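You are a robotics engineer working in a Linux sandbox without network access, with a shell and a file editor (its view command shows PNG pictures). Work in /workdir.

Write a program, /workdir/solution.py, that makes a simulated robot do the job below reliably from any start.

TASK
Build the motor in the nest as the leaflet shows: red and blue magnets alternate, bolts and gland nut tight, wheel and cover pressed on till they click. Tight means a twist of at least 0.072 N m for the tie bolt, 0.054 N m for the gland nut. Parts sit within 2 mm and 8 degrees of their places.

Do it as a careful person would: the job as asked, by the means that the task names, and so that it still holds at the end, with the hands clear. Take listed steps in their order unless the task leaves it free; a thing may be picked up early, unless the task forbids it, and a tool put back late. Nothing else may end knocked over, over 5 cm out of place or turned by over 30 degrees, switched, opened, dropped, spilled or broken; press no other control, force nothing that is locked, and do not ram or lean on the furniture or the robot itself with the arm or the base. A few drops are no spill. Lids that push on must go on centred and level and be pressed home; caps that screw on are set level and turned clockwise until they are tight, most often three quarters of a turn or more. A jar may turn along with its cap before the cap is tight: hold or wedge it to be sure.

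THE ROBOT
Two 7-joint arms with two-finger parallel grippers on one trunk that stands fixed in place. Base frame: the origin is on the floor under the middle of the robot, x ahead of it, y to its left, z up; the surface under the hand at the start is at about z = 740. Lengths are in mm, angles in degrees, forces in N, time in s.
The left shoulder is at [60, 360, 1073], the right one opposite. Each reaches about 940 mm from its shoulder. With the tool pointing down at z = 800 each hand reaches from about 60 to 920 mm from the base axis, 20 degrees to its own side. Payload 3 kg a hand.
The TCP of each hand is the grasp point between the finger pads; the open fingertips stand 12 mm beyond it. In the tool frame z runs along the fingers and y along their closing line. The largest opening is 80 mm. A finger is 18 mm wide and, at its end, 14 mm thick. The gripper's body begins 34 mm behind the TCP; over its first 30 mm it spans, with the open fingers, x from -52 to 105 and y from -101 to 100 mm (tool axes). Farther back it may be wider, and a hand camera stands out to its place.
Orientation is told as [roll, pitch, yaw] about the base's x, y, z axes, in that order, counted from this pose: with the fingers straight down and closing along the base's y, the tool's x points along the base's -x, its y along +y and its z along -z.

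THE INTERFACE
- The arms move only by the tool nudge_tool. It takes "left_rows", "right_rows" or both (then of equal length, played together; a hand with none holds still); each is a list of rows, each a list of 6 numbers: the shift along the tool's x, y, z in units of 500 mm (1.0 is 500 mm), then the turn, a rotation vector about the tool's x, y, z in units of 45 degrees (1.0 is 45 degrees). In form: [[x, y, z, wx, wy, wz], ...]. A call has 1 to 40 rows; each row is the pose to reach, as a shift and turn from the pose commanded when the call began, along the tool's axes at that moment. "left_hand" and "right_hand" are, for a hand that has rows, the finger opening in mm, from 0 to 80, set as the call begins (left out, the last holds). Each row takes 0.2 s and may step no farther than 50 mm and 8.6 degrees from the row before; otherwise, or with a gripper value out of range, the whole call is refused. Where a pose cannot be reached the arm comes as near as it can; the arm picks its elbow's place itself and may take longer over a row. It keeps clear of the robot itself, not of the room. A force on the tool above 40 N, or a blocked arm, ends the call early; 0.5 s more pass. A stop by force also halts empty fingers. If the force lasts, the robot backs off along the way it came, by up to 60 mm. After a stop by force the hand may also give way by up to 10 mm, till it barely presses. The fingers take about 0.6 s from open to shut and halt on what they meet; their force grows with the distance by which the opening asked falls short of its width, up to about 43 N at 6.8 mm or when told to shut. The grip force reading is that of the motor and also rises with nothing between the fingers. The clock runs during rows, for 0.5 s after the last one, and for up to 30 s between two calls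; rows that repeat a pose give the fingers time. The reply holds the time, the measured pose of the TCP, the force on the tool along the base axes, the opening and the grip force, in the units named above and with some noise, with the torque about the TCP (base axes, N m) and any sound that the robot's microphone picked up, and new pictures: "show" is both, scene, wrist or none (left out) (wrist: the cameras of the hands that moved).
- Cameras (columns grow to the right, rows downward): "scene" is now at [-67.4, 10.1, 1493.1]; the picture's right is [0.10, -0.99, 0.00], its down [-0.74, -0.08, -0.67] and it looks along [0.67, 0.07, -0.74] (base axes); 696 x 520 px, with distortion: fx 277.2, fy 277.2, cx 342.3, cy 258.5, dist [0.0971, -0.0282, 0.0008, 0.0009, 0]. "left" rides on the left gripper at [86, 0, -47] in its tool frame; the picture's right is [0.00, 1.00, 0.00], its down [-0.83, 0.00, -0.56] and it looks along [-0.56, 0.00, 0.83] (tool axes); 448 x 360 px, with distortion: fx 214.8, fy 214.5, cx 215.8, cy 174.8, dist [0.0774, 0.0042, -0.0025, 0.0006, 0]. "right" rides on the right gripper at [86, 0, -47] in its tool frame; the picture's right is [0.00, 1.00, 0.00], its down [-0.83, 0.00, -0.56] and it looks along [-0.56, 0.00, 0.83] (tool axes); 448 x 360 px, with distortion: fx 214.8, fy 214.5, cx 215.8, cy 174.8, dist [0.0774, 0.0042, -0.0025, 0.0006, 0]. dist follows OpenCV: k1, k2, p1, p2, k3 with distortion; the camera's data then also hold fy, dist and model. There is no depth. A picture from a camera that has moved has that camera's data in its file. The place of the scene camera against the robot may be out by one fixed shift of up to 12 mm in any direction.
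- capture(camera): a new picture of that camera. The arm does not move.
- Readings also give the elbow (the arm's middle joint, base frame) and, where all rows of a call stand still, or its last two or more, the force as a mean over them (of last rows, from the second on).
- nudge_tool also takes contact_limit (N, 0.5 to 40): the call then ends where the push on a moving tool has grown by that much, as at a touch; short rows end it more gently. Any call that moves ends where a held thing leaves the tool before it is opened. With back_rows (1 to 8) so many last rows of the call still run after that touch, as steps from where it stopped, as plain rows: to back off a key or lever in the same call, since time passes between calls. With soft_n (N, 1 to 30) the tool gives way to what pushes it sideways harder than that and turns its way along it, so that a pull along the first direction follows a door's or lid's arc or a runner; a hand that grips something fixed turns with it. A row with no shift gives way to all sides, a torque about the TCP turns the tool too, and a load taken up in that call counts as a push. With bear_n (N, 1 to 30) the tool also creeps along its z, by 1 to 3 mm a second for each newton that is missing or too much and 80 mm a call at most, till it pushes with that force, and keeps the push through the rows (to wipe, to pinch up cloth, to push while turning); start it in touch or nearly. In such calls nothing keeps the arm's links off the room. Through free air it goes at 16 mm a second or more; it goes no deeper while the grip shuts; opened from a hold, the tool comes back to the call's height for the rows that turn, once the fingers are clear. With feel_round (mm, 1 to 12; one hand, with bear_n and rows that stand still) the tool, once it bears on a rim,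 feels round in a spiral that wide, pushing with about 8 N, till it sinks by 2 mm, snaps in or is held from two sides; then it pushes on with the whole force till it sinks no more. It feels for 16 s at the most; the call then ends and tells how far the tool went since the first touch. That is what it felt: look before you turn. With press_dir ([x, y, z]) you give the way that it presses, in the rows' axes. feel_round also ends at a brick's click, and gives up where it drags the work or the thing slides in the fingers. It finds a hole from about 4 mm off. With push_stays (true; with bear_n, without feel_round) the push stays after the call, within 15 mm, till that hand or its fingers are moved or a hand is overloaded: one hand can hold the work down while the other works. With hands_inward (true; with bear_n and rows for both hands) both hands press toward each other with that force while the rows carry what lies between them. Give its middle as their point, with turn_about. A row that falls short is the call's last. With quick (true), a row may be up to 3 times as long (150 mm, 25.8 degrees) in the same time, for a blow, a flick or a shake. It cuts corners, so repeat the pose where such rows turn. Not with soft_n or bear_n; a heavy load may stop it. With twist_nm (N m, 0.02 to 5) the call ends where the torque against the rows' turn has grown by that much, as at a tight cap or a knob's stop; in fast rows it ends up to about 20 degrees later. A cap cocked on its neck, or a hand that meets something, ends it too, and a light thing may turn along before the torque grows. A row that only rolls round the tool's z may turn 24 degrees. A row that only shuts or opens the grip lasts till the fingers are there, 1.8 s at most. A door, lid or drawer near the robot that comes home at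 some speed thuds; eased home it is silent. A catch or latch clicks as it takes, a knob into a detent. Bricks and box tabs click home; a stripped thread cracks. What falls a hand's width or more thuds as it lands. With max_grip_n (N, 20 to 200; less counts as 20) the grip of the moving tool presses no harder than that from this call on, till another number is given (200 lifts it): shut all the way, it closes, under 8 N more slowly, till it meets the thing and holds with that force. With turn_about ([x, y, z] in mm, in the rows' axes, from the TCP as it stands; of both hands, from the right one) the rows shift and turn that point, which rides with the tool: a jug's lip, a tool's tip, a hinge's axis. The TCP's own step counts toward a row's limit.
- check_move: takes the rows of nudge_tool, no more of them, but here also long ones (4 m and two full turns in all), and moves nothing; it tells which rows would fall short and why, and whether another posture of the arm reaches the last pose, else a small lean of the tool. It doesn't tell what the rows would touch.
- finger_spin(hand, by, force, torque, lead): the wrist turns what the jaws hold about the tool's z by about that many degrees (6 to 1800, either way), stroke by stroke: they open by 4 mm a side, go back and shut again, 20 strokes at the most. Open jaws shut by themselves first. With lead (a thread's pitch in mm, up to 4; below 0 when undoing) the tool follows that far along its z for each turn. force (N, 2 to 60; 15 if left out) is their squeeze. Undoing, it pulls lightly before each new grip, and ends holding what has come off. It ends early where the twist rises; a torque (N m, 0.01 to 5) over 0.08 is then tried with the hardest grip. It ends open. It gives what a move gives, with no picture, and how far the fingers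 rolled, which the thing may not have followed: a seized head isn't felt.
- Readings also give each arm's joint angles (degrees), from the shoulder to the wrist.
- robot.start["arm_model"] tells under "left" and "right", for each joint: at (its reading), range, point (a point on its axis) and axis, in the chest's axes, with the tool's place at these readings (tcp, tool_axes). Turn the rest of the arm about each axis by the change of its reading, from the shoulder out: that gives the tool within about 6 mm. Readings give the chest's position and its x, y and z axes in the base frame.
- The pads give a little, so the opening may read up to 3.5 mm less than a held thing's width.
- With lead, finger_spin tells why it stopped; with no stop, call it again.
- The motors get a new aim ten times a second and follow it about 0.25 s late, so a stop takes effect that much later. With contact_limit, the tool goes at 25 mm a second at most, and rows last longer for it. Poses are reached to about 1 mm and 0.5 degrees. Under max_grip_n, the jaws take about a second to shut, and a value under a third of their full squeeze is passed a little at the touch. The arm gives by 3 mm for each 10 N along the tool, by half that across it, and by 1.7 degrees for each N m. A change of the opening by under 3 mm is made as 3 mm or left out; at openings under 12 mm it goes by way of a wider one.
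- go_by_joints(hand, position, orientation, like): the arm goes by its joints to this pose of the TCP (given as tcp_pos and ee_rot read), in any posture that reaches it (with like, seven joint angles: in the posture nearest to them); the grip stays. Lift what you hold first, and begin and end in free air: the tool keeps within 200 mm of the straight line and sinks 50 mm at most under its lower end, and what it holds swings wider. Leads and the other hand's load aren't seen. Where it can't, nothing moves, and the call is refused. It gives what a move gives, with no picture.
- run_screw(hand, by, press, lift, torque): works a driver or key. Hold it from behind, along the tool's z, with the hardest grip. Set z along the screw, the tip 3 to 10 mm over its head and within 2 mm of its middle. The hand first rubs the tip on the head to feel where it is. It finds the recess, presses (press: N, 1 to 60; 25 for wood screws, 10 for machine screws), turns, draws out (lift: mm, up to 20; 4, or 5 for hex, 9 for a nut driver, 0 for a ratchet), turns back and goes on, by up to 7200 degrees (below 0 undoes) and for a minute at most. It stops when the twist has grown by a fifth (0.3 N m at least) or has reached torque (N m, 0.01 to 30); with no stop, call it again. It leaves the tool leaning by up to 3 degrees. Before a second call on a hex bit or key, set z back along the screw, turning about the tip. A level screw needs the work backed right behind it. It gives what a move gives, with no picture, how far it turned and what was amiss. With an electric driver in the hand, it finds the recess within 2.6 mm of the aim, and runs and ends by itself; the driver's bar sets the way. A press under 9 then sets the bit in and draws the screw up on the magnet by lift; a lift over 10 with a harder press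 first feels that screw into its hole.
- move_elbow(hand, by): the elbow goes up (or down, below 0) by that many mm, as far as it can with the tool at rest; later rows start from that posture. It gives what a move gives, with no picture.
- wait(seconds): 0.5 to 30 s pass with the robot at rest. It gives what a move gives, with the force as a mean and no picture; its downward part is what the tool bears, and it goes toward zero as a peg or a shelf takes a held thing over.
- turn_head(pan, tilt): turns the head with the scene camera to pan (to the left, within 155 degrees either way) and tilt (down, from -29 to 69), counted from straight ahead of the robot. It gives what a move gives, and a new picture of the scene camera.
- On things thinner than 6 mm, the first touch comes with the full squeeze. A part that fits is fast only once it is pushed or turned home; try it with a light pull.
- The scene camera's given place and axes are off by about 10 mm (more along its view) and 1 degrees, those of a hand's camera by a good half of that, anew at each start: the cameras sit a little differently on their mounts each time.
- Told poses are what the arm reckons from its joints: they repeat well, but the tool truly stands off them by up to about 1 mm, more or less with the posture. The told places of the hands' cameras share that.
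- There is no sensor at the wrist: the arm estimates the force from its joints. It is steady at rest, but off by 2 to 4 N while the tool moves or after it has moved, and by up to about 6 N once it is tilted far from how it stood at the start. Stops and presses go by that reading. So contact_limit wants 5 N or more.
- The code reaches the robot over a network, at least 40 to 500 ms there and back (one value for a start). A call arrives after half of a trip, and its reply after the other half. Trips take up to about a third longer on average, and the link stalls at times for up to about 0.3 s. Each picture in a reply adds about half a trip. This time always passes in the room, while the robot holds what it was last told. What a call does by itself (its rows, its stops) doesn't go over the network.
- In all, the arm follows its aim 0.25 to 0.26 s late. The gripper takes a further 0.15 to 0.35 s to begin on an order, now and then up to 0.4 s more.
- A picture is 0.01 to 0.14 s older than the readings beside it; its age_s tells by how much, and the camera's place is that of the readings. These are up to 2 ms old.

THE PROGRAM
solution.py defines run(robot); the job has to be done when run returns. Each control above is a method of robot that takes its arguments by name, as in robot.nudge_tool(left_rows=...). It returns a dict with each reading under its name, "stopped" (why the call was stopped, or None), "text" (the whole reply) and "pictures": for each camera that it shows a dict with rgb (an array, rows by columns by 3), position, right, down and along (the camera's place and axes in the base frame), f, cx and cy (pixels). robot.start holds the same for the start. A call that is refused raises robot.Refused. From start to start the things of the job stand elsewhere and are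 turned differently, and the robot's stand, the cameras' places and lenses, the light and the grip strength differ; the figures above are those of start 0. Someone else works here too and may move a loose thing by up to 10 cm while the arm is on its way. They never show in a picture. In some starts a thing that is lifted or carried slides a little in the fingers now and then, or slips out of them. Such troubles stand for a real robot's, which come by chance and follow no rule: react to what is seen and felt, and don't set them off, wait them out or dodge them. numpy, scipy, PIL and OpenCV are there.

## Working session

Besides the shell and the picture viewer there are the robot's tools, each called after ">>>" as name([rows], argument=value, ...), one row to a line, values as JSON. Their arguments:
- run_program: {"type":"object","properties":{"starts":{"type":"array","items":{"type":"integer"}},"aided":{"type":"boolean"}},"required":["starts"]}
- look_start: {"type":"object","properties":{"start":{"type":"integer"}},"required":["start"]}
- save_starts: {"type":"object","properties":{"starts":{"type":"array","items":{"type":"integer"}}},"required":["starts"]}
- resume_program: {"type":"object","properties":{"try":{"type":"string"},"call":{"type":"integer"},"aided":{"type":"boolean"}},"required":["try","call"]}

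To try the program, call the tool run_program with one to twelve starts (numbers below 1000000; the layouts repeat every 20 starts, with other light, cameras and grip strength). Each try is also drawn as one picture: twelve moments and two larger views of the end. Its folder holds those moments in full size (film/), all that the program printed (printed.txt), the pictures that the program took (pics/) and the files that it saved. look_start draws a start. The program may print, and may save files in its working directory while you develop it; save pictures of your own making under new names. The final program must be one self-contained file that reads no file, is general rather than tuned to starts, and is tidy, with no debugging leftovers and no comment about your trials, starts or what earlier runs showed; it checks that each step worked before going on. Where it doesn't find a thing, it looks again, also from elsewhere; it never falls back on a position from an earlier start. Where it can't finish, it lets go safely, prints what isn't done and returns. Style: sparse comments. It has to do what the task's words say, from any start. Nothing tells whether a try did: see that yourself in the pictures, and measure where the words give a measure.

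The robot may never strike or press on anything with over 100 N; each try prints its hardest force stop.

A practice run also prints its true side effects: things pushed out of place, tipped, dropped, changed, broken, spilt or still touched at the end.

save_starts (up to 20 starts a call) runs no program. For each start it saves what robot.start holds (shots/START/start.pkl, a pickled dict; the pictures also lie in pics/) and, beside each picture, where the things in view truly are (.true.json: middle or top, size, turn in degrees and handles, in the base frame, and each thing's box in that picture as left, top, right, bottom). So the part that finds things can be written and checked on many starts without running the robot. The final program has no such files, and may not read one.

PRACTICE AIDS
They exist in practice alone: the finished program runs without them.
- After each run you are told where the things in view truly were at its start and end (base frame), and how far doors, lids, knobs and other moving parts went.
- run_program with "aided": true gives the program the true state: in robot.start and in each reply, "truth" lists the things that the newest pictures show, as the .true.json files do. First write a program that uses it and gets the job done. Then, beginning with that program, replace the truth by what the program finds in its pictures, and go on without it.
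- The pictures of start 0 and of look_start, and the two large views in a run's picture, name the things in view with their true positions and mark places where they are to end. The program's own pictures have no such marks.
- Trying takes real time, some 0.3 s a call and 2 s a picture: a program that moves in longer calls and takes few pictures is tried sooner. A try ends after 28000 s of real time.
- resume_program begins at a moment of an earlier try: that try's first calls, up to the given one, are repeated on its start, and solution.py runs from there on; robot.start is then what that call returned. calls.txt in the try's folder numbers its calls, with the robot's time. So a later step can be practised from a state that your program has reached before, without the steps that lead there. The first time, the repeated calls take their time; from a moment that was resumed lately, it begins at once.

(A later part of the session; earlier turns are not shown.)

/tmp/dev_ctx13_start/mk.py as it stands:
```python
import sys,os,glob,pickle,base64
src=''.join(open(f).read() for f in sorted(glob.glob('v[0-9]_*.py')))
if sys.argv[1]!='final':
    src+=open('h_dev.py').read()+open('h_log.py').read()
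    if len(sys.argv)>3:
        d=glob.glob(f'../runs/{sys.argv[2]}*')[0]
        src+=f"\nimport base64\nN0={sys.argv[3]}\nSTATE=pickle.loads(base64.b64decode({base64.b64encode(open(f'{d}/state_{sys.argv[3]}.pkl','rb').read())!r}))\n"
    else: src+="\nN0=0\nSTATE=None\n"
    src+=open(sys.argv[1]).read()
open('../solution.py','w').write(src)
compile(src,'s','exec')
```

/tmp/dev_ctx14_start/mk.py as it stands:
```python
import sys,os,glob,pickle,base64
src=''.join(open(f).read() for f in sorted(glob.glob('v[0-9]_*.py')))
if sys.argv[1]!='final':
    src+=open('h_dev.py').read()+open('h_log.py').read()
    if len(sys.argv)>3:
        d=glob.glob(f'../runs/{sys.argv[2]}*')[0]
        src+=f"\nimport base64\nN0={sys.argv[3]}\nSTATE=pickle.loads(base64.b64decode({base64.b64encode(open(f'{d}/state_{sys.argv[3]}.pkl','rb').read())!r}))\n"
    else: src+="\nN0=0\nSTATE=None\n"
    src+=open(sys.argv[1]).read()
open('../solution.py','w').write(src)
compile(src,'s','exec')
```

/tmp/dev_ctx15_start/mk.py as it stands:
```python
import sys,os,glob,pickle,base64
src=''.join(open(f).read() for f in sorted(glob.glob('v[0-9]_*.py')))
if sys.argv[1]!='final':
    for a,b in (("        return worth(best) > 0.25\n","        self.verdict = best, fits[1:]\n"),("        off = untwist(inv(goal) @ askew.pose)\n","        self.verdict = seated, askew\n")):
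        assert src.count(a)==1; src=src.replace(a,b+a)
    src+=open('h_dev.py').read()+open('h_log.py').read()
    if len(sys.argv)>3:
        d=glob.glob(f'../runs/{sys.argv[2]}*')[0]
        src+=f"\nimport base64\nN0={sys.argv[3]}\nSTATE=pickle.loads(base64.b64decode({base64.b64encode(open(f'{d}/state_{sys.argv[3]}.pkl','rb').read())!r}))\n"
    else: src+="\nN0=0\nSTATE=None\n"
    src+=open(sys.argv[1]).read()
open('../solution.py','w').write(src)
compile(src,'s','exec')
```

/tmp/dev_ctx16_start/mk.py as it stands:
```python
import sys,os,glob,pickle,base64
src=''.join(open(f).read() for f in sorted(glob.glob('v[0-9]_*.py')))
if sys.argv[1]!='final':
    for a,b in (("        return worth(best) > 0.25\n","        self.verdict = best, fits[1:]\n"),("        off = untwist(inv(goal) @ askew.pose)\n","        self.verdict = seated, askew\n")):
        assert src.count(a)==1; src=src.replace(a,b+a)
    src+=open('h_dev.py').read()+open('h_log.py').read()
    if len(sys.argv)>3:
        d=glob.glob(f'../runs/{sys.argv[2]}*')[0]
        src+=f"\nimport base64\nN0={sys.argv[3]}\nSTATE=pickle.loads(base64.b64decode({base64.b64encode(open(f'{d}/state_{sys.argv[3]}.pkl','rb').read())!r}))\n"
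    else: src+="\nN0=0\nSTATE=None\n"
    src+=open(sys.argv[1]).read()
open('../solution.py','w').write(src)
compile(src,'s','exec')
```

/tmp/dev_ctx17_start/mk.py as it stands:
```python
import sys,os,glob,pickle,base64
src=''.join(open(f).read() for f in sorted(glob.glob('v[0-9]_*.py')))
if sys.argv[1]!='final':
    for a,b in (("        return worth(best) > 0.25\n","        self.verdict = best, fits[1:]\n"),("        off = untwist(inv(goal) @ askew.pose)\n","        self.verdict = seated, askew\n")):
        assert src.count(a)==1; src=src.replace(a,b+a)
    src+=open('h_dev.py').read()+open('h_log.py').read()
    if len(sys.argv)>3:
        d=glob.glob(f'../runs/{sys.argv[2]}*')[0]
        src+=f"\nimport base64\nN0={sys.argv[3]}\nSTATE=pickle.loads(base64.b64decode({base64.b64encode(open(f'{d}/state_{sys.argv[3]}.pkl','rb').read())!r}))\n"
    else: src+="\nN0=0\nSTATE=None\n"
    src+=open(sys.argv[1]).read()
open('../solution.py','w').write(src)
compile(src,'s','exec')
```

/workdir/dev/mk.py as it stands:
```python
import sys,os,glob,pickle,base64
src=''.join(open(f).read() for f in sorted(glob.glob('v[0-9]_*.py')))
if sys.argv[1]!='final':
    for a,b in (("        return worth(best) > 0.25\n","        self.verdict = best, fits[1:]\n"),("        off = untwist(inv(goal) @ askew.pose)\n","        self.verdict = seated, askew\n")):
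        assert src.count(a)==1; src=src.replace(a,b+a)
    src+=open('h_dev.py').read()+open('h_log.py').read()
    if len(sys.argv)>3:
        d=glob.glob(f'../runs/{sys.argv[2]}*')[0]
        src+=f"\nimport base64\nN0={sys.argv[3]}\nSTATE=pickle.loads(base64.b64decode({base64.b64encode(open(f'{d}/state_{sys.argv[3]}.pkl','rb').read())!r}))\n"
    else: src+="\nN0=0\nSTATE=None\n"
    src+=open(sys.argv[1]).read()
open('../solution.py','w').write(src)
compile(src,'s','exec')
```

>>> resume_program(try="045_start430", call=302, aided=true)

```text
start 430: the program ran to its end; ended at 1656 s after 204 calls; force stops 0; side effects: none; picture: runs/055_start430/film.png
truly, at the start (base frame, mm): front flange middle [641.0, 559.0, 747.0], turned 171.0 degrees; wound stator middle [880.0, 458.0, 766.0], turned 60.0 degrees; rear shield middle [852.0, 562.0, 752.0], turned -166.0 degrees; slotted rotor middle [830.0, 76.0, 797.0], turned -34.0 degrees; sealed bearing middle [750.0, 311.0, 761.0], turned -90.0 degrees; sealed bearing middle [750.0, 369.0, 761.0], turned -90.0 degrees; balance ring middle [750.0, 427.0, 761.0], turned -90.0 degrees; preload washer middle [750.0, 485.0, 758.0], turned -90.0 degrees; red magnet middle [620.0, -16.0, 759.0], turned -90.0 degrees; blue magnet middle [620.0, -88.0, 759.0], turned -90.0 degrees; red magnet middle [620.0, -52.0, 759.0], turned -90.0 degrees; blue magnet middle [620.0, -124.0, 759.0], turned -90.0 degrees; hall board middle [635.0, -210.0, 761.0], turned -90.0 degrees; tie bolt middle [775.0, 9.0, 779.0], turned -90.0 degrees; tie bolt middle [775.0, -27.0, 779.0], turned -90.0 degrees; tie bolt middle [775.0, -63.0, 779.0], turned -90.0 degrees
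truly, at the end (base frame, mm): front flange middle [670.0, 100.0, 784.0], turned 180.0 degrees; wound stator middle [667.0, 100.0, 814.0], turned -91.0 degrees; rear shield middle [669.0, 100.0, 849.0], turned 179.0 degrees; slotted rotor middle [670.0, 100.0, 809.0], turned 0.0 degrees; preload washer middle [669.0, 100.0, 846.0], turned -123.0 degrees; hall board middle [635.0, -210.0, 761.0], turned -90.0 degrees; tie bolt middle [693.0, 123.0, 822.0], turned -160.0 degrees; tie bolt middle [646.0, 123.0, 822.0], turned -8.0 degrees; tie bolt middle [646.0, 76.0, 822.0], turned 84.0 degrees; tie bolt middle [775.0, -99.0, 779.0], turned -90.0 degrees; encoder wheel middle [825.0, -136.0, 745.0], turned 84.0 degrees; encoder cover middle [661.0, -358.0, 756.0], turned -36.0 degrees; gland nut middle [651.0, 223.0, 748.0], turned 133.0 degrees; electric cross screwdriver middle [769.0, -208.0, 899.0], turned -90.0 degrees; way bar (green end pushed in: it drives in; red: o middle [764.0, -208.0, 848.0], slid to 5.0 (shut -5.0, open 5.0); electric cross screwdriver shaft middle [770.0, -208.0, 795.0], turned to 0.0 degrees (shut 0.0, open 360.0)
truly, parts that move: way bar (green end pushed in: it drives in; red: o slides from -5 (shut) to 5 (open) mm: 5 at the start, 5 to 5 on the way, 5 at the end; electric cross screwdriver shaft turns from 0 (shut) to 360 (open) degrees: 0 at the start, 0 to 0 on the way, 0 at the end
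bolt 1 True
bolt 2 True
bolt 3 True
```

```bash
cd /workdir/dev; python3 mk.py final; cp ../solution.py /tmp/solution_056.py; diff ../solution.py /tmp/solution_053.py; grep -E "==|in hand|lowered|MISS|sunk|HANDED|inspect|ASIDE|FOUND|did not|state|slipped" ../runs/055*/log.txt | cut -c1-175
```

```text
1960,1961c1960
<         """Brings the held part down into its place, as far as the fingers allow; returns that place.
<         A bolt that has missed is taken anew: the hand's own camera cannot tell how it has tipped in the fingers."""
---
>         """Brings the held part down into its place, as far as the fingers allow; returns that place."""
1965c1964
<             if not np.isfinite(cost) or part.shape is BOLT and misses:
---
>             if not np.isfinite(cost):
== fit bolt 1 t=947
   in hand v308 0.65 0 [ 0.    0.01 -0.16 -0.27  0.36  0.  ] load (23.1,22.7,119.3 y-44.8 t0.2) TRUE[24, 24, 154] z119..189 y-134 t1
   FORCED MISS
   lowered to 38.7 (15.5,24.6,110.0 y-44.8 t0.3) force [ 0.6  0.  -0.3]
   MISSED [ 1.6  0.3 68.1]
   HANDED False
   ASIDE (-127.9,120.1,-0.6 y-44.9 t43.9)
the bolt 1 did not go in
   FOUND bolt 1 (-127.3,120.3,2.2 y-117.1 t88.1) TRUE[-143, 90, 3] z-4..10 y159 t88
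the bolt 1 slipped out of the left hand
   FOUND bolt 1 (-143.7,88.7,2.1 y-108.7 t88.1) TRUE[-156, 57, 3] z-4..11 y160 t88
   HANDED (-268.6,-95.3,55.9 y89.9 t46.3)
   in hand v367 0.48 0 [-0.    0.17 -0.12 -0.42 -0.27 -0.  ] load (23.4,24.0,119.1 y75.0 t0.5) TRUE[24, 24, 155] z120..190 y-157 t1
   lowered to 41.9 (24.2,23.2,108.6 y74.9 t0.4) force [ 0.2 -0.3  0.8]
   sunk [ 0.5  0.4 18.6]
   inspect v376 True 0.45 [-0.14  0.47 -0.4   0.72 -1.05 -0.05] | rival 0.39 (17.7,24.5,53.7 y75.0 t8.3) TRUE[24, 24, 82] z47..117 y-160 t0 | base (-0.8,0.2,97.5 y-1.9 t0.2)
## state 376 t=1202 ok
== fit bolt 2 t=1202
   in hand v382 0.58 0 [-0.   -0.02  0.05  0.4  -0.3  -0.  ] load (-23.9,24.3,118.5 y103.0 t0.2) TRUE[-23, 25, 154] z119..189 y14 t0
   FORCED MISS
   lowered to 37.8 (-15.7,25.7,109.4 y103.0 t0.2) force [-0.7 -0.1 -0.1]
   MISSED [ 2.   0.1 67. ]
   HANDED False
   ASIDE (-127.4,-121.6,-1.3 y89.9 t44.3)
the bolt 2 did not go in
   FOUND bolt 2 (-128.7,-118.3,2.1 y112.2 t88.1) TRUE[-144, -90, 3] z-4..10 y29 t88
   HANDED (-269.2,-100.8,58.3 y-90.0 t43.8)
   in hand v438 0.56 0 [ 0.   -0.09  0.07  0.06 -0.25 -0.  ] load (-24.1,23.9,118.8 y-77.0 t0.3) TRUE[-23, 25, 154] z119..189 y-8 t0
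   lowered to -0.1 (-24.4,23.6,67.0 y-77.0 t0.1) force [1.3 0.1 0.3]
   sunk [-0.3  0.1 20. ]
   inspect v443 True 0.67 [ 0.49 -0.03 -0.32 -0.1  -0.2   0.  ] | rival 0.62 (-24.1,23.6,48.7 y-76.9 t1.4) TRUE[-23, 24, 82] z47..117 y-8 t0 | base (-0.6,-0.0,97.5 y0.5 t0.2)
## state 443 t=1437 ok
== fit bolt 3 t=1437
   in hand v451 0.5 0 [ 0.01  0.24  0.26 -0.36 -0.24 -0.  ] load (-23.1,-23.7,119.8 y15.4 t0.4) TRUE[-22, -23, 155] z120..190 y-74 t1
   FORCED MISS
   lowered to 37.7 (-16.3,-25.5,109.8 y15.4 t0.0) force [-0.4 -0.4  0.1]
   MISSED [-0.1  2.6 67.5]
   HANDED False
   ASIDE (-160.7,-152.9,-0.0 y0.3 t44.1)
the bolt 3 did not go in
   FOUND bolt 3 (-160.3,-154.2,2.1 y24.3 t88.0) TRUE[-129, -135, 3] z-4..10 y-60 t88
   HANDED (-268.6,-100.8,59.8 y-90.0 t46.2)
   in hand v500 0.68 0 [ 0.01  0.25  0.35 -0.7  -0.3  -0.  ] load (-22.5,-24.1,119.5 y15.2 t0.4) TRUE[-22, -24, 155] z119..190 y84 t1
   lowered to -0.2 (-25.0,-22.9,67.7 y15.7 t0.2) force [ 1.3 -0.3  0.8]
   sunk [-0.2  0.2 20.6]
   inspect v505 True 0.68 [ 0.74 -0.12 -0.3   0.12 -0.52  0.02] | rival 0.61 (-21.1,-22.7,48.4 y15.5 t0.9) TRUE[-23, -23, 82] z47..117 y84 t0 | base (-0.4,-0.2,97.5 y-0.8 t0.3
## state 505 t=1656 ok
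```

>>> run_program(starts=[530,532,534,535,536,538,540,541,542,544], aided=false)

```text
start 530: the program ran to its end; ended at 1493 s after 409 calls; force stops 0; side effects: none; picture: runs/056_start530/film.png
truly, at the start (base frame, mm): front flange middle [641.0, 559.0, 747.0], turned 171.0 degrees; wound stator middle [880.0, 458.0, 766.0], turned 60.0 degrees; rear shield middle [852.0, 562.0, 752.0], turned -166.0 degrees; slotted rotor middle [830.0, 76.0, 797.0], turned -34.0 degrees; sealed bearing middle [750.0, 311.0, 761.0], turned -90.0 degrees; sealed bearing middle [750.0, 369.0, 761.0], turned -90.0 degrees; balance ring middle [750.0, 427.0, 761.0], turned -90.0 degrees; preload washer middle [750.0, 485.0, 758.0], turned -90.0 degrees; red magnet middle [620.0, -16.0, 759.0], turned -90.0 degrees; blue magnet middle [620.0, -88.0, 759.0], turned -90.0 degrees; red magnet middle [620.0, -52.0, 759.0], turned -90.0 degrees; blue magnet middle [620.0, -124.0, 759.0], turned -90.0 degrees; hall board middle [635.0, -210.0, 761.0], turned -90.0 degrees; tie bolt middle [775.0, 9.0, 779.0], turned -90.0 degrees; tie bolt middle [775.0, -27.0, 779.0], turned -90.0 degrees; tie bolt middle [775.0, -63.0, 779.0], turned -90.0 degrees
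truly, at the end (base frame, mm): front flange middle [670.0, 100.0, 784.0], turned -179.0 degrees; wound stator middle [668.0, 99.0, 814.0], turned -89.0 degrees; rear shield middle [670.0, 100.0, 849.0], turned -178.0 degrees; tie bolt middle [693.0, 124.0, 819.0], turned -111.0 degrees; tie bolt middle [646.0, 123.0, 819.0], turned 46.0 degrees; tie bolt middle [647.0, 76.0, 819.0], turned 156.0 degrees; tie bolt middle [694.0, 77.0, 819.0], turned 135.0 degrees; encoder cover middle [670.0, 100.0, 866.0], turned -9.0 degrees; gland nut middle [670.0, 100.0, 885.0], turned 156.0 degrees
truly, parts that move: way bar (green end pushed in: it drives in; red: o slides from -5 (shut) to 5 (open) mm: 5 at the start, 5 to 5 on the way, 5 at the end; electric cross screwdriver shaft turns from 0 (shut) to 360 (open) degrees: 0 at the start, 0 to 0 on the way, 0 at the end
the cover is not where it was
the motor is built

start 532: the program ran to its end; ended at 1249 s after 364 calls; force stops 0; side effects: none; picture: runs/056_start532/film.png
truly, at the start (base frame, mm): front flange middle [606.0, 318.0, 747.0], turned -53.0 degrees; wound stator middle [489.0, 80.0, 766.0], turned 163.0 degrees; rear shield middle [494.0, 512.0, 752.0], turned 138.0 degrees; slotted rotor middle [522.0, 272.0, 797.0], turned 104.0 degrees; sealed bearing middle [700.0, 311.0, 761.0], turned -90.0 degrees; sealed bearing middle [700.0, 369.0, 761.0], turned -90.0 degrees; balance ring middle [700.0, 427.0, 761.0], turned -90.0 degrees; preload washer middle [700.0, 485.0, 758.0], turned -90.0 degrees; red magnet middle [570.0, -16.0, 759.0], turned -90.0 degrees; blue magnet middle [570.0, -88.0, 759.0], turned -90.0 degrees; red magnet middle [570.0, -52.0,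 759.0], turned -90.0 degrees; blue magnet middle [570.0, -124.0, 759.0], turned -90.0 degrees; hall board middle [585.0, -210.0, 761.0], turned -90.0 degrees; tie bolt middle [725.0, 9.0, 779.0], turned -90.0 degrees; tie bolt middle [725.0, -27.0, 779.0], turned -90.0 degrees; tie bolt middle [725.0, -63.0, 779.0], turned -90.0 degrees
truly, at the end (base frame, mm): front flange middle [620.0, 100.0, 784.0], turned 0.0 degrees; wound stator middle [618.0, 100.0, 814.0], turned -90.0 degrees; rear shield middle [620.0, 100.0, 849.0], turned 90.0 degrees; tie bolt middle [643.0, 123.0, 819.0], turned -107.0 degrees; tie bolt middle [596.0, 123.0, 819.0], turned 105.0 degrees; tie bolt middle [596.0, 76.0, 819.0], turned 144.0 degrees; tie bolt middle [643.0, 76.0, 819.0], turned 115.0 degrees; encoder cover middle [620.0, 100.0, 866.0], turned 118.0 degrees; gland nut middle [620.0, 100.0, 885.0], turned -169.0 degrees; cross screwdriver middle [720.0, -294.0, 841.0], turned -90.0 degrees; electric cross screwdriver middle [722.0, -207.0, 899.0], turned -90.0 degrees
truly, parts that move: way bar (green end pushed in: it drives in; red: o slides from -5 (shut) to 5 (open) mm: 5 at the start, 5 to 5 on the way, 5 at the end; electric cross screwdriver shaft turns from 0 (shut) to 360 (open) degrees: 0 at the start, 0 to 0 on the way, 0 at the end
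the motor is built

start 534: the program ran to its end; ended at 1344 s after 376 calls; force stops 0; side effects: none; picture: runs/056_start534/film.png
truly, at the start (base frame, mm): front flange middle [508.0, 1.0, 747.0], turned -64.0 degrees; wound stator middle [778.0, 342.0, 766.0], turned 19.0 degrees; rear shield middle [410.0, -9.0, 752.0], turned 140.0 degrees; slotted rotor middle [432.0, 333.0, 797.0], turned 156.0 degrees; sealed bearing middle [700.0, 211.0, 761.0], turned -90.0 degrees; sealed bearing middle [700.0, 269.0, 761.0], turned -90.0 degrees; balance ring middle [700.0, 327.0, 761.0], turned -88.0 degrees; preload washer middle [700.0, 385.0, 758.0], turned -90.0 degrees; red magnet middle [570.0, -116.0, 759.0], turned -90.0 degrees; blue magnet middle [570.0, -188.0, 759.0], turned -90.0 degrees; red magnet middle [570.0, -152.0, 759.0], turned -90.0 degrees; blue magnet middle [570.0, -224.0, 759.0], turned -90.0 degrees; hall board middle [585.0, -310.0, 761.0], turned -90.0 degrees; tie bolt middle [725.0, -91.0, 779.0], turned -90.0 degrees; tie bolt middle [725.0, -127.0, 779.0], turned -90.0 degrees; tie bolt middle [725.0, -163.0, 779.0], turned -90.0 degrees
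truly, at the end (base frame, mm): front flange middle [620.0, 0.0, 784.0], turned -91.0 degrees; wound stator middle [618.0, 0.0, 814.0], turned -91.0 degrees; rear shield middle [621.0, 0.0, 849.0], turned 89.0 degrees; tie bolt middle [644.0, 23.0, 819.0], turned 65.0 degrees; tie bolt middle [597.0, 24.0, 819.0], turned 110.0 degrees; tie bolt middle [596.0, -23.0, 819.0], turned 145.0 degrees; tie bolt middle [643.0, -24.0, 819.0], turned 134.0 degrees; encoder wheel middle [620.0, 0.0, 864.0], turned 38.0 degrees; encoder cover middle [621.0, 0.0, 866.0], turned 122.0 degrees; gland nut middle [621.0, 0.0, 885.0], turned 60.0 degrees; electric cross screwdriver middle [720.0, -306.0, 899.0], turned -90.0 degrees; cross screwdriver middle [720.0, -394.0, 841.0], turned -90.0 degrees; way bar (green end pushed in: it drives in; red: o middle [715.0, -307.0, 848.0], slid to 5.0 (shut -5.0, open 5.0)
truly, parts that move: way bar (green end pushed in: it drives in; red: o slides from -5 (shut) to 5 (open) mm: 5 at the start, 5 to 5 on the way, 5 at the end
the motor is built

start 535: the program ran to its end; ended at 1512 s after 459 calls; force stops 1, the hardest at 40 N; side effects: none; picture: runs/056_start535/film.png
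truly, at the start (base frame, mm): front flange middle [640.0, -159.0, 747.0], turned 136.0 degrees; wound stator middle [774.0, 341.0, 766.0], turned 104.0 degrees; rear shield middle [627.0, 240.0, 752.0], turned -179.0 degrees; slotted rotor middle [623.0, 464.0, 797.0], turned -156.0 degrees; sealed bearing middle [700.0, 211.0, 761.0], turned -90.0 degrees; sealed bearing middle [700.0, 269.0, 761.0], turned -90.0 degrees; balance ring middle [700.0, 327.0, 761.0], turned -90.0 degrees; preload washer middle [700.0, 385.0, 758.0], turned -90.0 degrees; red magnet middle [570.0, -116.0, 759.0], turned -90.0 degrees; blue magnet middle [570.0, -188.0, 759.0], turned -90.0 degrees; red magnet middle [570.0, -152.0, 759.0], turned -90.0 degrees; blue magnet middle [570.0, -224.0, 759.0], turned -90.0 degrees; hall board middle [585.0, -310.0, 761.0], turned -90.0 degrees; tie bolt middle [725.0, -91.0, 779.0], turned -90.0 degrees; tie bolt middle [725.0, -127.0, 779.0], turned -90.0 degrees; tie bolt middle [725.0, -163.0, 779.0], turned -90.0 degrees
truly, at the end (base frame, mm): front flange middle [620.0, 0.0, 784.0], turned 180.0 degrees; wound stator middle [618.0, 0.0, 814.0], turned -90.0 degrees; rear shield middle [621.0, 0.0, 849.0], turned -180.0 degrees; slotted rotor middle [621.0, 0.0, 809.0], turned -180.0 degrees; preload washer middle [621.0, 0.0, 846.0], turned -124.0 degrees; hall board middle [621.0, 0.0, 858.0], turned -89.0 degrees; tie bolt middle [644.0, 24.0, 819.0], turned 62.0 degrees; tie bolt middle [597.0, 24.0, 819.0], turned 107.0 degrees; tie bolt middle [597.0, -23.0, 819.0], turned 139.0 degrees; tie bolt middle [644.0, -23.0, 819.0], turned 129.0 degrees; encoder wheel middle [621.0, 0.0, 864.0], turned 164.0 degrees; encoder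 cover middle [621.0, 0.0, 866.0], turned -93.0 degrees; gland nut middle [621.0, 0.0, 885.0], turned -158.0 degrees; electric cross screwdriver middle [719.0, -306.0, 899.0], turned -90.0 degrees; cross screwdriver middle [720.0, -394.0, 841.0], turned -90.0 degrees; way bar (green end pushed in: it drives in; red: o middle [714.0, -307.0, 848.0], slid to 5.0 (shut -5.0, open 5.0)
truly, parts that move: way bar (green end pushed in: it drives in; red: o slides from -5 (shut) to 5 (open) mm: 5 at the start, 5 to 5 on the way, 5 at the end; electric cross screwdriver shaft turns from 0 (shut) to 360 (open) degrees: -0 at the start, -6569.4 to -0 on the way, -6569.4 at the end
the magnet 2 slipped out of the right hand
the cover is not where it was
the motor is built

start 536: the program ran to its end; ended at 1315 s after 383 calls; force stops 0; side effects: none; picture: runs/056_start536/film.png
truly, at the start (base frame, mm): front flange middle [412.0, 68.0, 747.0], turned -48.0 degrees; wound stator middle [429.0, -134.0, 766.0], turned 120.0 degrees; rear shield middle [508.0, 291.0, 752.0], turned -47.0 degrees; slotted rotor middle [725.0, 112.0, 797.0], turned 91.0 degrees; sealed bearing middle [650.0, 161.0, 761.0], turned -90.0 degrees; sealed bearing middle [650.0, 219.0, 761.0], turned -90.0 degrees; balance ring middle [650.0, 277.0, 761.0], turned -90.0 degrees; preload washer middle [650.0, 335.0, 758.0], turned -90.0 degrees; red magnet middle [520.0, -166.0, 759.0], turned -90.0 degrees; blue magnet middle [520.0, -238.0, 759.0], turned -90.0 degrees; red magnet middle [520.0, -202.0, 759.0], turned -90.0 degrees; blue magnet middle [520.0, -274.0, 759.0], turned -90.0 degrees; hall board middle [535.0, -360.0, 761.0], turned -90.0 degrees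; tie bolt middle [675.0, -141.0, 779.0], turned -90.0 degrees; tie bolt middle [675.0, -177.0, 779.0], turned -90.0 degrees; tie bolt middle [675.0, -213.0, 779.0], turned -90.0 degrees
truly, at the end (base frame, mm): front flange middle [570.0, -50.0, 784.0], turned 0.0 degrees; wound stator middle [568.0, -49.0, 814.0], turned -90.0 degrees; rear shield middle [570.0, -50.0, 849.0], turned -89.0 degrees; slotted rotor middle [570.0, -50.0, 809.0], turned 91.0 degrees; preload washer middle [570.0, -50.0, 846.0], turned -131.0 degrees; tie bolt middle [594.0, -26.0, 819.0], turned 68.0 degrees; tie bolt middle [547.0, -27.0, 819.0], turned 95.0 degrees; tie bolt middle [547.0, -74.0, 819.0], turned 152.0 degrees; tie bolt middle [594.0, -73.0, 819.0], turned 144.0 degrees; encoder cover middle [570.0, -50.0, 866.0], turned 132.0 degrees; gland nut middle [570.0, -50.0, 885.0], turned 70.0 degrees; electric cross screwdriver middle [672.0, -356.0, 899.0], turned -90.0 degrees; cross screwdriver middle [670.0, -444.0, 841.0], turned -90.0 degrees; way bar (green end pushed in: it drives in; red: o middle [666.0, -357.0, 849.0], slid to 5.0 (shut -5.0, open 5.0); electric cross screwdriver shaft middle [670.0, -357.0, 795.0], turned to -6644.9 degrees (shut 0.0, open 360.0)
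truly, parts that move: electric cross screwdriver shaft turns from 0 (shut) to 360 (open) degrees: 0 at the start, -6644.9 to 0 on the way, -6644.9 at the end; way bar (green end pushed in: it drives in; red: o slides from -5 (shut) to 5 (open) mm: 5 at the start, 5 to 5 on the way, 5 at the end
the motor is built

start 538: the program ran to its end; ended at 1467 s after 417 calls; force stops 2, the hardest at 40 N; side effects: none; picture: runs/056_start538/film.png
truly, at the start (base frame, mm): front flange middle [567.0, 583.0, 747.0], turned -62.0 degrees; wound stator middle [472.0, 69.0, 766.0], turned 175.0 degrees; rear shield middle [748.0, 504.0, 752.0], turned -163.0 degrees; slotted rotor middle [666.0, 193.0, 801.0], turned 47.0 degrees; sealed bearing middle [650.0, 311.0, 761.0], turned -90.0 degrees; sealed bearing middle [650.0, 369.0, 761.0], turned -90.0 degrees; balance ring middle [650.0, 427.0, 761.0], turned -90.0 degrees; preload washer middle [650.0, 485.0, 758.0], turned -90.0 degrees; red magnet middle [520.0, -16.0, 759.0], turned -90.0 degrees; blue magnet middle [520.0, -88.0, 759.0], turned -90.0 degrees; red magnet middle [520.0, -52.0, 759.0], turned -90.0 degrees; blue magnet middle [520.0, -124.0, 759.0], turned -90.0 degrees; hall board middle [535.0, -210.0, 761.0], turned -90.0 degrees; tie bolt middle [675.0, 9.0, 779.0], turned -90.0 degrees; tie bolt middle [675.0, -27.0, 779.0], turned -90.0 degrees; tie bolt middle [675.0, -63.0, 779.0], turned -90.0 degrees
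truly, at the end (base frame, mm): front flange middle [570.0, 100.0, 784.0], turned -90.0 degrees; wound stator middle [567.0, 100.0, 814.0], turned -92.0 degrees; rear shield middle [570.0, 100.0, 849.0], turned 180.0 degrees; tie bolt middle [594.0, 124.0, 819.0], turned -115.0 degrees; tie bolt middle [547.0, 123.0, 819.0], turned 131.0 degrees; tie bolt middle [547.0, 76.0, 819.0], turned 142.0 degrees; tie bolt middle [594.0, 77.0, 819.0], turned 140.0 degrees; encoder wheel middle [570.0, 100.0, 864.0], turned 61.0 degrees; encoder cover middle [570.0, 100.0, 866.0], turned -179.0 degrees; gland nut middle [570.0, 100.0, 885.0], turned 140.0 degrees; cross screwdriver middle [670.0, -294.0, 841.0], turned -90.0 degrees; electric cross screwdriver middle [669.0, -206.0, 899.0], turned -90.0 degrees; way bar (green end pushed in: it drives in; red: o middle [665.0, -207.0, 848.0], slid to 5.0 (shut -5.0, open 5.0)
truly, parts that move: way bar (green end pushed in: it drives in; red: o slides from -5 (shut) to 5 (open) mm: 5 at the start, 5 to 5 on the way, 5 at the end; electric cross screwdriver shaft turns from 0 (shut) to 360 (open) degrees: -9723.6 at the start, -9723.6 to -9723.6 on the way, -9723.6 at the end
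the bolt 2 did not go in
the motor is built

start 540: the program ran to its end; ended at 1296 s after 368 calls; force stops 0; side effects: none; picture: runs/056_start540/film.png
truly, at the start (base frame, mm): front flange middle [596.0, 248.0, 747.0], turned -81.0 degrees; wound stator middle [731.0, 636.0, 766.0], turned -71.0 degrees; rear shield middle [785.0, 540.0, 752.0], turned 77.0 degrees; slotted rotor middle [476.0, 78.0, 797.0], turned -7.0 degrees; sealed bearing middle [700.0, 361.0, 761.0], turned -90.0 degrees; sealed bearing middle [700.0, 419.0, 761.0], turned -90.0 degrees; balance ring middle [700.0, 477.0, 761.0], turned -90.0 degrees; preload washer middle [700.0, 535.0, 758.0], turned -90.0 degrees; red magnet middle [570.0, 34.0, 759.0], turned -90.0 degrees; blue magnet middle [570.0, -38.0, 759.0], turned -90.0 degrees; red magnet middle [570.0, -2.0, 759.0], turned -90.0 degrees; blue magnet middle [570.0, -74.0, 759.0], turned -90.0 degrees; hall board middle [585.0, -160.0, 761.0], turned -90.0 degrees; tie bolt middle [725.0, 59.0, 779.0], turned -90.0 degrees; tie bolt middle [725.0, 23.0, 779.0], turned -90.0 degrees; tie bolt middle [725.0, -13.0, 779.0], turned -90.0 degrees
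truly, at the end (base frame, mm): front flange middle [620.0, 150.0, 784.0], turned -91.0 degrees; wound stator middle [617.0, 150.0, 814.0], turned -91.0 degrees; rear shield middle [620.0, 150.0, 849.0], turned 90.0 degrees; tie bolt middle [644.0, 173.0, 819.0], turned -121.0 degrees; tie bolt middle [597.0, 174.0, 819.0], turned 96.0 degrees; tie bolt middle [596.0, 127.0, 819.0], turned -151.0 degrees; tie bolt middle [643.0, 126.0, 819.0], turned 177.0 degrees; encoder cover middle [620.0, 150.0, 866.0], turned -156.0 degrees; gland nut middle [620.0, 150.0, 885.0], turned 21.0 degrees; cross screwdriver middle [720.0, -244.0, 841.0], turned -90.0 degrees
the wheel is not where it was
the motor is built

start 541: the program ran to its end; ended at 1575 s after 439 calls; force stops 0; side effects: none; picture: runs/056_start541/film.png
truly, at the start (base frame, mm): front flange middle [503.0, -61.0, 747.0], turned -89.0 degrees; wound stator middle [666.0, 547.0, 766.0], turned 24.0 degrees; rear shield middle [635.0, 359.0, 752.0], turned 159.0 degrees; slotted rotor middle [659.0, 242.0, 797.0], turned -158.0 degrees; sealed bearing middle [750.0, 311.0, 761.0], turned -90.0 degrees; sealed bearing middle [750.0, 369.0, 761.0], turned -90.0 degrees; balance ring middle [750.0, 427.0, 761.0], turned -90.0 degrees; preload washer middle [750.0, 485.0, 758.0], turned -90.0 degrees; red magnet middle [620.0, -16.0, 759.0], turned -90.0 degrees; blue magnet middle [620.0, -88.0, 759.0], turned -90.0 degrees; red magnet middle [620.0, -52.0, 759.0], turned -90.0 degrees; blue magnet middle [620.0, -124.0, 759.0], turned -90.0 degrees; hall board middle [635.0, -210.0, 761.0], turned -90.0 degrees; tie bolt middle [775.0, 9.0, 779.0], turned -90.0 degrees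; tie bolt middle [775.0, -27.0, 779.0], turned -90.0 degrees; tie bolt middle [775.0, -63.0, 779.0], turned -90.0 degrees
truly, at the end (base frame, mm): front flange middle [670.0, 100.0, 784.0], turned -90.0 degrees; wound stator middle [668.0, 100.0, 814.0], turned -90.0 degrees; rear shield middle [670.0, 100.0, 849.0], turned 179.0 degrees; tie bolt middle [693.0, 123.0, 819.0], turned 86.0 degrees; tie bolt middle [646.0, 123.0, 819.0], turned -130.0 degrees; tie bolt middle [646.0, 76.0, 819.0], turned 150.0 degrees; tie bolt middle [693.0, 76.0, 819.0], turned 142.0 degrees; encoder cover middle [670.0, 100.0, 866.0], turned 101.0 degrees; gland nut middle [670.0, 100.0, 885.0], turned 58.0 degrees
the motor is built

start 542: the program ran to its end; ended at 2864 s after 746 calls; force stops 0; side effects: none; picture: runs/056_start542/film.png
truly, at the start (base frame, mm): front flange middle [860.0, -36.0, 747.0], turned 23.0 degrees; wound stator middle [614.0, 393.0, 766.0], turned 19.0 degrees; rear shield middle [443.0, 85.0, 752.0], turned -21.0 degrees; slotted rotor middle [755.0, 418.0, 797.0], turned 124.0 degrees; sealed bearing middle [800.0, 161.0, 761.0], turned -90.0 degrees; sealed bearing middle [800.0, 219.0, 761.0], turned -90.0 degrees; balance ring middle [800.0, 277.0, 761.0], turned -90.0 degrees; preload washer middle [799.0, 335.0, 758.0], turned -94.0 degrees; red magnet middle [670.0, -166.0, 759.0], turned -90.0 degrees; blue magnet middle [670.0, -238.0, 759.0], turned -90.0 degrees; red magnet middle [670.0, -202.0, 759.0], turned -90.0 degrees; blue magnet middle [670.0, -274.0, 759.0], turned -90.0 degrees; hall board middle [685.0, -360.0, 761.0], turned -90.0 degrees; tie bolt middle [825.0, -141.0, 779.0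], turned -90.0 degrees; tie bolt middle [825.0, -177.0, 779.0], turned -90.0 degrees; tie bolt middle [825.0, -213.0, 779.0], turned -90.0 degrees
truly, at the end (base frame, mm): front flange middle [720.0, -51.0, 784.0], turned 0.0 degrees; wound stator middle [718.0, -50.0, 814.0], turned -90.0 degrees; rear shield middle [721.0, -50.0, 849.0], turned 0.0 degrees; hall board middle [720.0, -50.0, 864.0], turned -100.0 degrees; tie bolt middle [697.0, -27.0, 819.0], turned 97.0 degrees; encoder wheel middle [724.0, -478.0, 745.0], turned -42.0 degrees; encoder cover middle [525.0, -221.0, 756.0], turned -104.0 degrees; gland nut middle [719.0, -137.0, 748.0], turned -149.0 degrees
truly, parts that move: way bar (green end pushed in: it drives in; red: o slides from -5 (shut) to 5 (open) mm: 5 at the start, 5 to 5 on the way, 5 at the end; electric cross screwdriver shaft turns from 0 (shut) to 360 (open) degrees: 0 at the start, -6580.4 to 0 on the way, -6580.4 at the end
the hall board does not sit in its place
the hall board was not found
the hall board was not found
the hall board was not found
the hall board was not found
the hall board was not found
the hall board was not found
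the hall board was not found
not done: hall board fitted, wheel pressed on, cover pressed on, gland nut screwed on

start 544: the program ran to its end; ended at 1636 s after 442 calls; force stops 0; side effects: none; picture: runs/056_start544/film.png
truly, at the start (base frame, mm): front flange middle [514.0, 90.0, 747.0], turned -45.0 degrees; wound stator middle [621.0, -22.0, 766.0], turned -8.0 degrees; rear shield middle [905.0, 293.0, 752.0], turned 80.0 degrees; slotted rotor middle [582.0, 314.0, 797.0], turned -66.0 degrees; sealed bearing middle [800.0, 161.0, 761.0], turned -90.0 degrees; sealed bearing middle [800.0, 219.0, 761.0], turned -90.0 degrees; balance ring middle [800.0, 277.0, 761.0], turned -90.0 degrees; preload washer middle [800.0, 335.0, 758.0], turned -90.0 degrees; red magnet middle [670.0, -166.0, 759.0], turned -90.0 degrees; blue magnet middle [670.0, -238.0, 759.0], turned -90.0 degrees; red magnet middle [670.0, -202.0, 759.0], turned -90.0 degrees; blue magnet middle [670.0, -274.0, 759.0], turned -90.0 degrees; hall board middle [685.0, -360.0, 761.0], turned -90.0 degrees; tie bolt middle [825.0, -141.0, 779.0], turned -90.0 degrees; tie bolt middle [825.0, -177.0, 779.0], turned -90.0 degrees; tie bolt middle [825.0, -213.0, 779.0], turned -90.0 degrees
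truly, at the end (base frame, mm): front flange middle [720.0, -50.0, 784.0], turned -90.0 degrees; wound stator middle [718.0, -51.0, 814.0], turned -90.0 degrees; rear shield middle [721.0, -50.0, 849.0], turned 90.0 degrees; tie bolt middle [744.0, -27.0, 819.0], turned -179.0 degrees; tie bolt middle [697.0, -27.0, 819.0], turned 93.0 degrees; tie bolt middle [697.0, -74.0, 819.0], turned 139.0 degrees; tie bolt middle [744.0, -74.0, 819.0], turned 29.0 degrees; encoder wheel middle [721.0, -50.0, 864.0], turned 40.0 degrees; encoder cover middle [721.0, -50.0, 866.0], turned -155.0 degrees; gland nut middle [721.0, -50.0, 885.0], turned -105.0 degrees
truly, parts that move: way bar (green end pushed in: it drives in; red: o slides from -5 (shut) to 5 (open) mm: 5 at the start, 5 to 5 on the way, 5 at the end; electric cross screwdriver shaft turns from 0 (shut) to 360 (open) degrees: -6579.2 at the start, -6579.2 to -6579.2 on the way, -6579.2 at the end
the shield slipped out of the left hand
the motor is built
```

```bash
cd /workdir; cmp solution.py /tmp/solution_056.py && cmp solution.py runs/056_start544/solution.py && echo "final in place"; timeout 40 python3 /tmp/chk/inner.py 056 '{"530":[670,100],"532":[620,100],"534":[620,0],"535":[620,0],"536":[570,-50],"538":[570,100],"540":[620,150],"541":[670,100],"542":[720,-50],"544":[720,-50]}' | tail -3
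```

```text
final in place
542 19
544 15
(2090, 1100)
```

View /tmp/a.png

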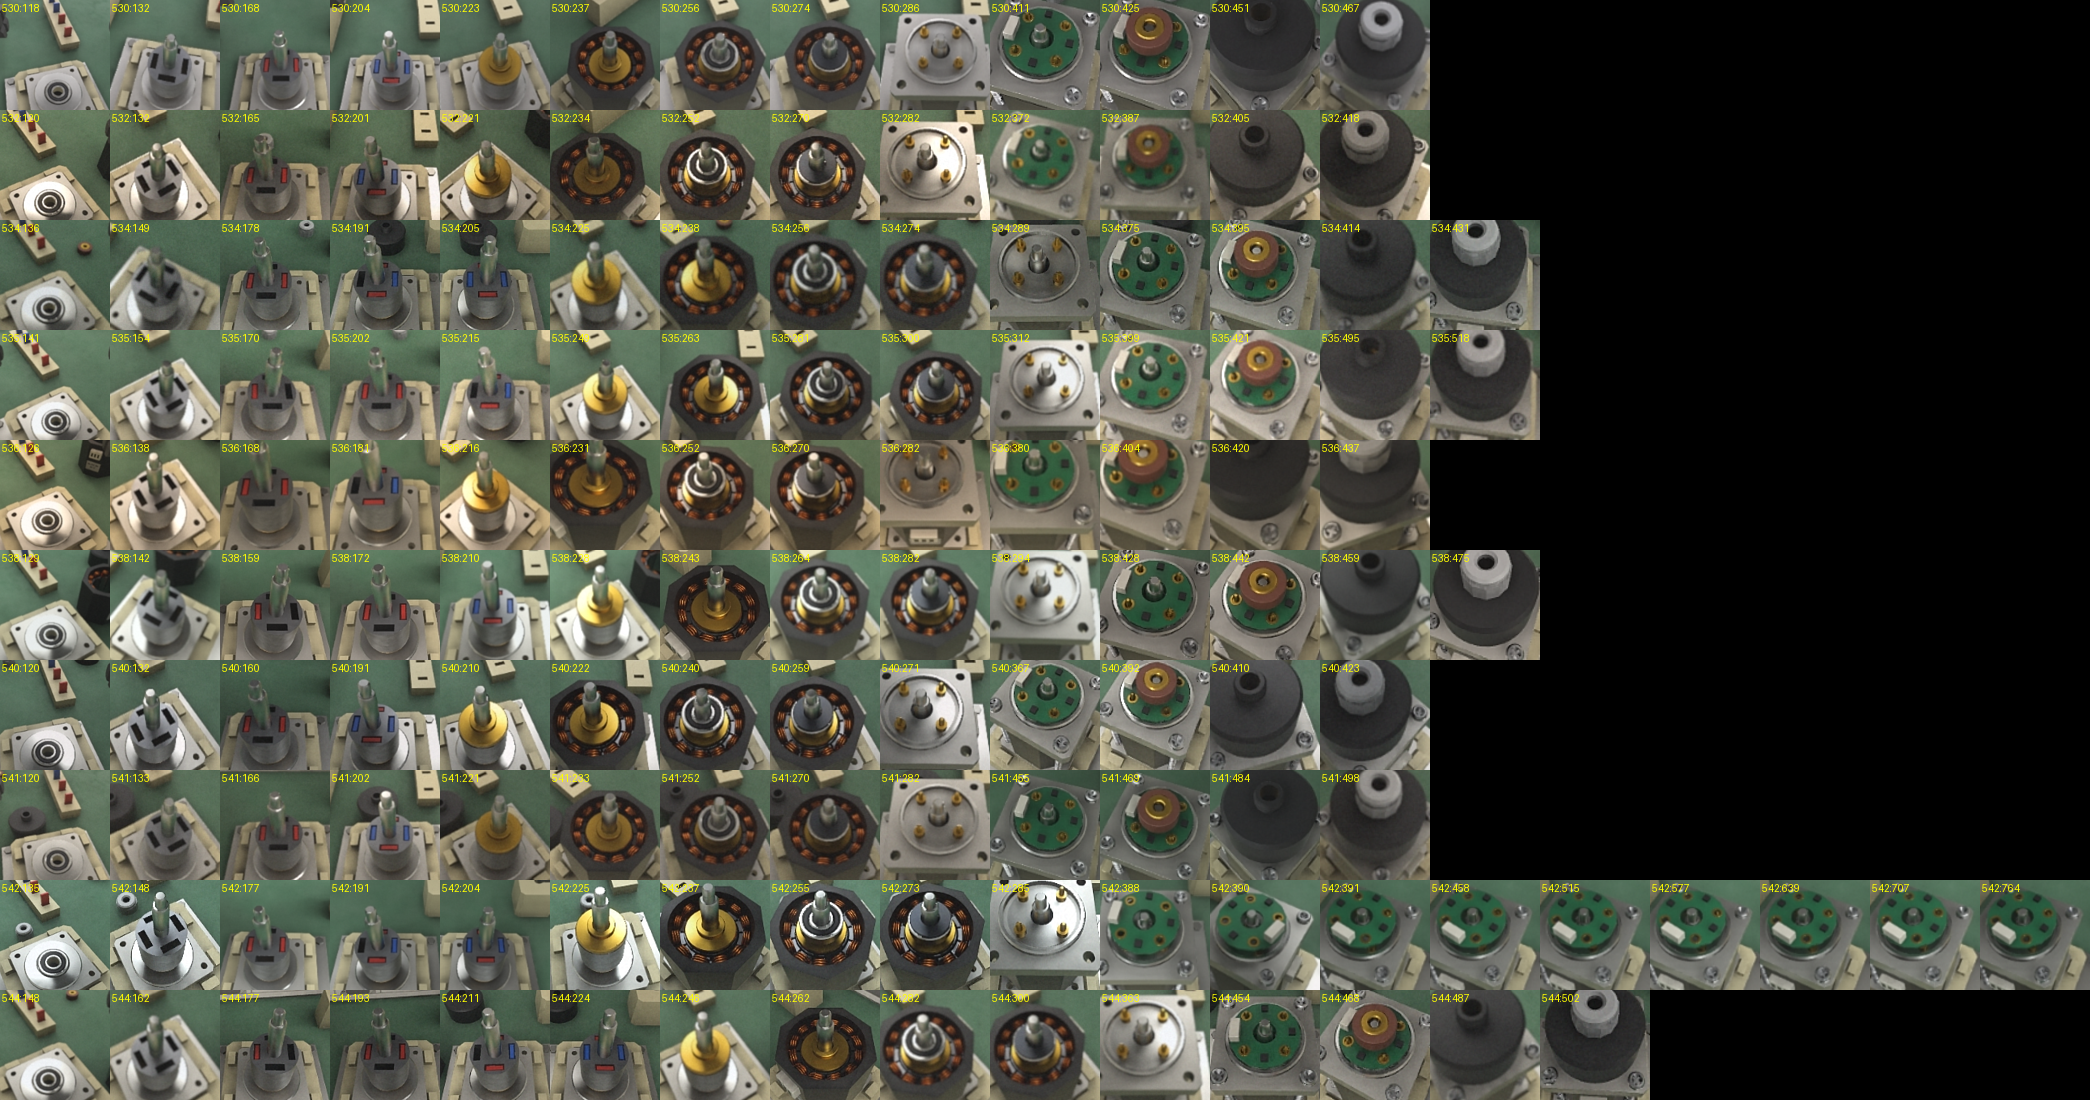

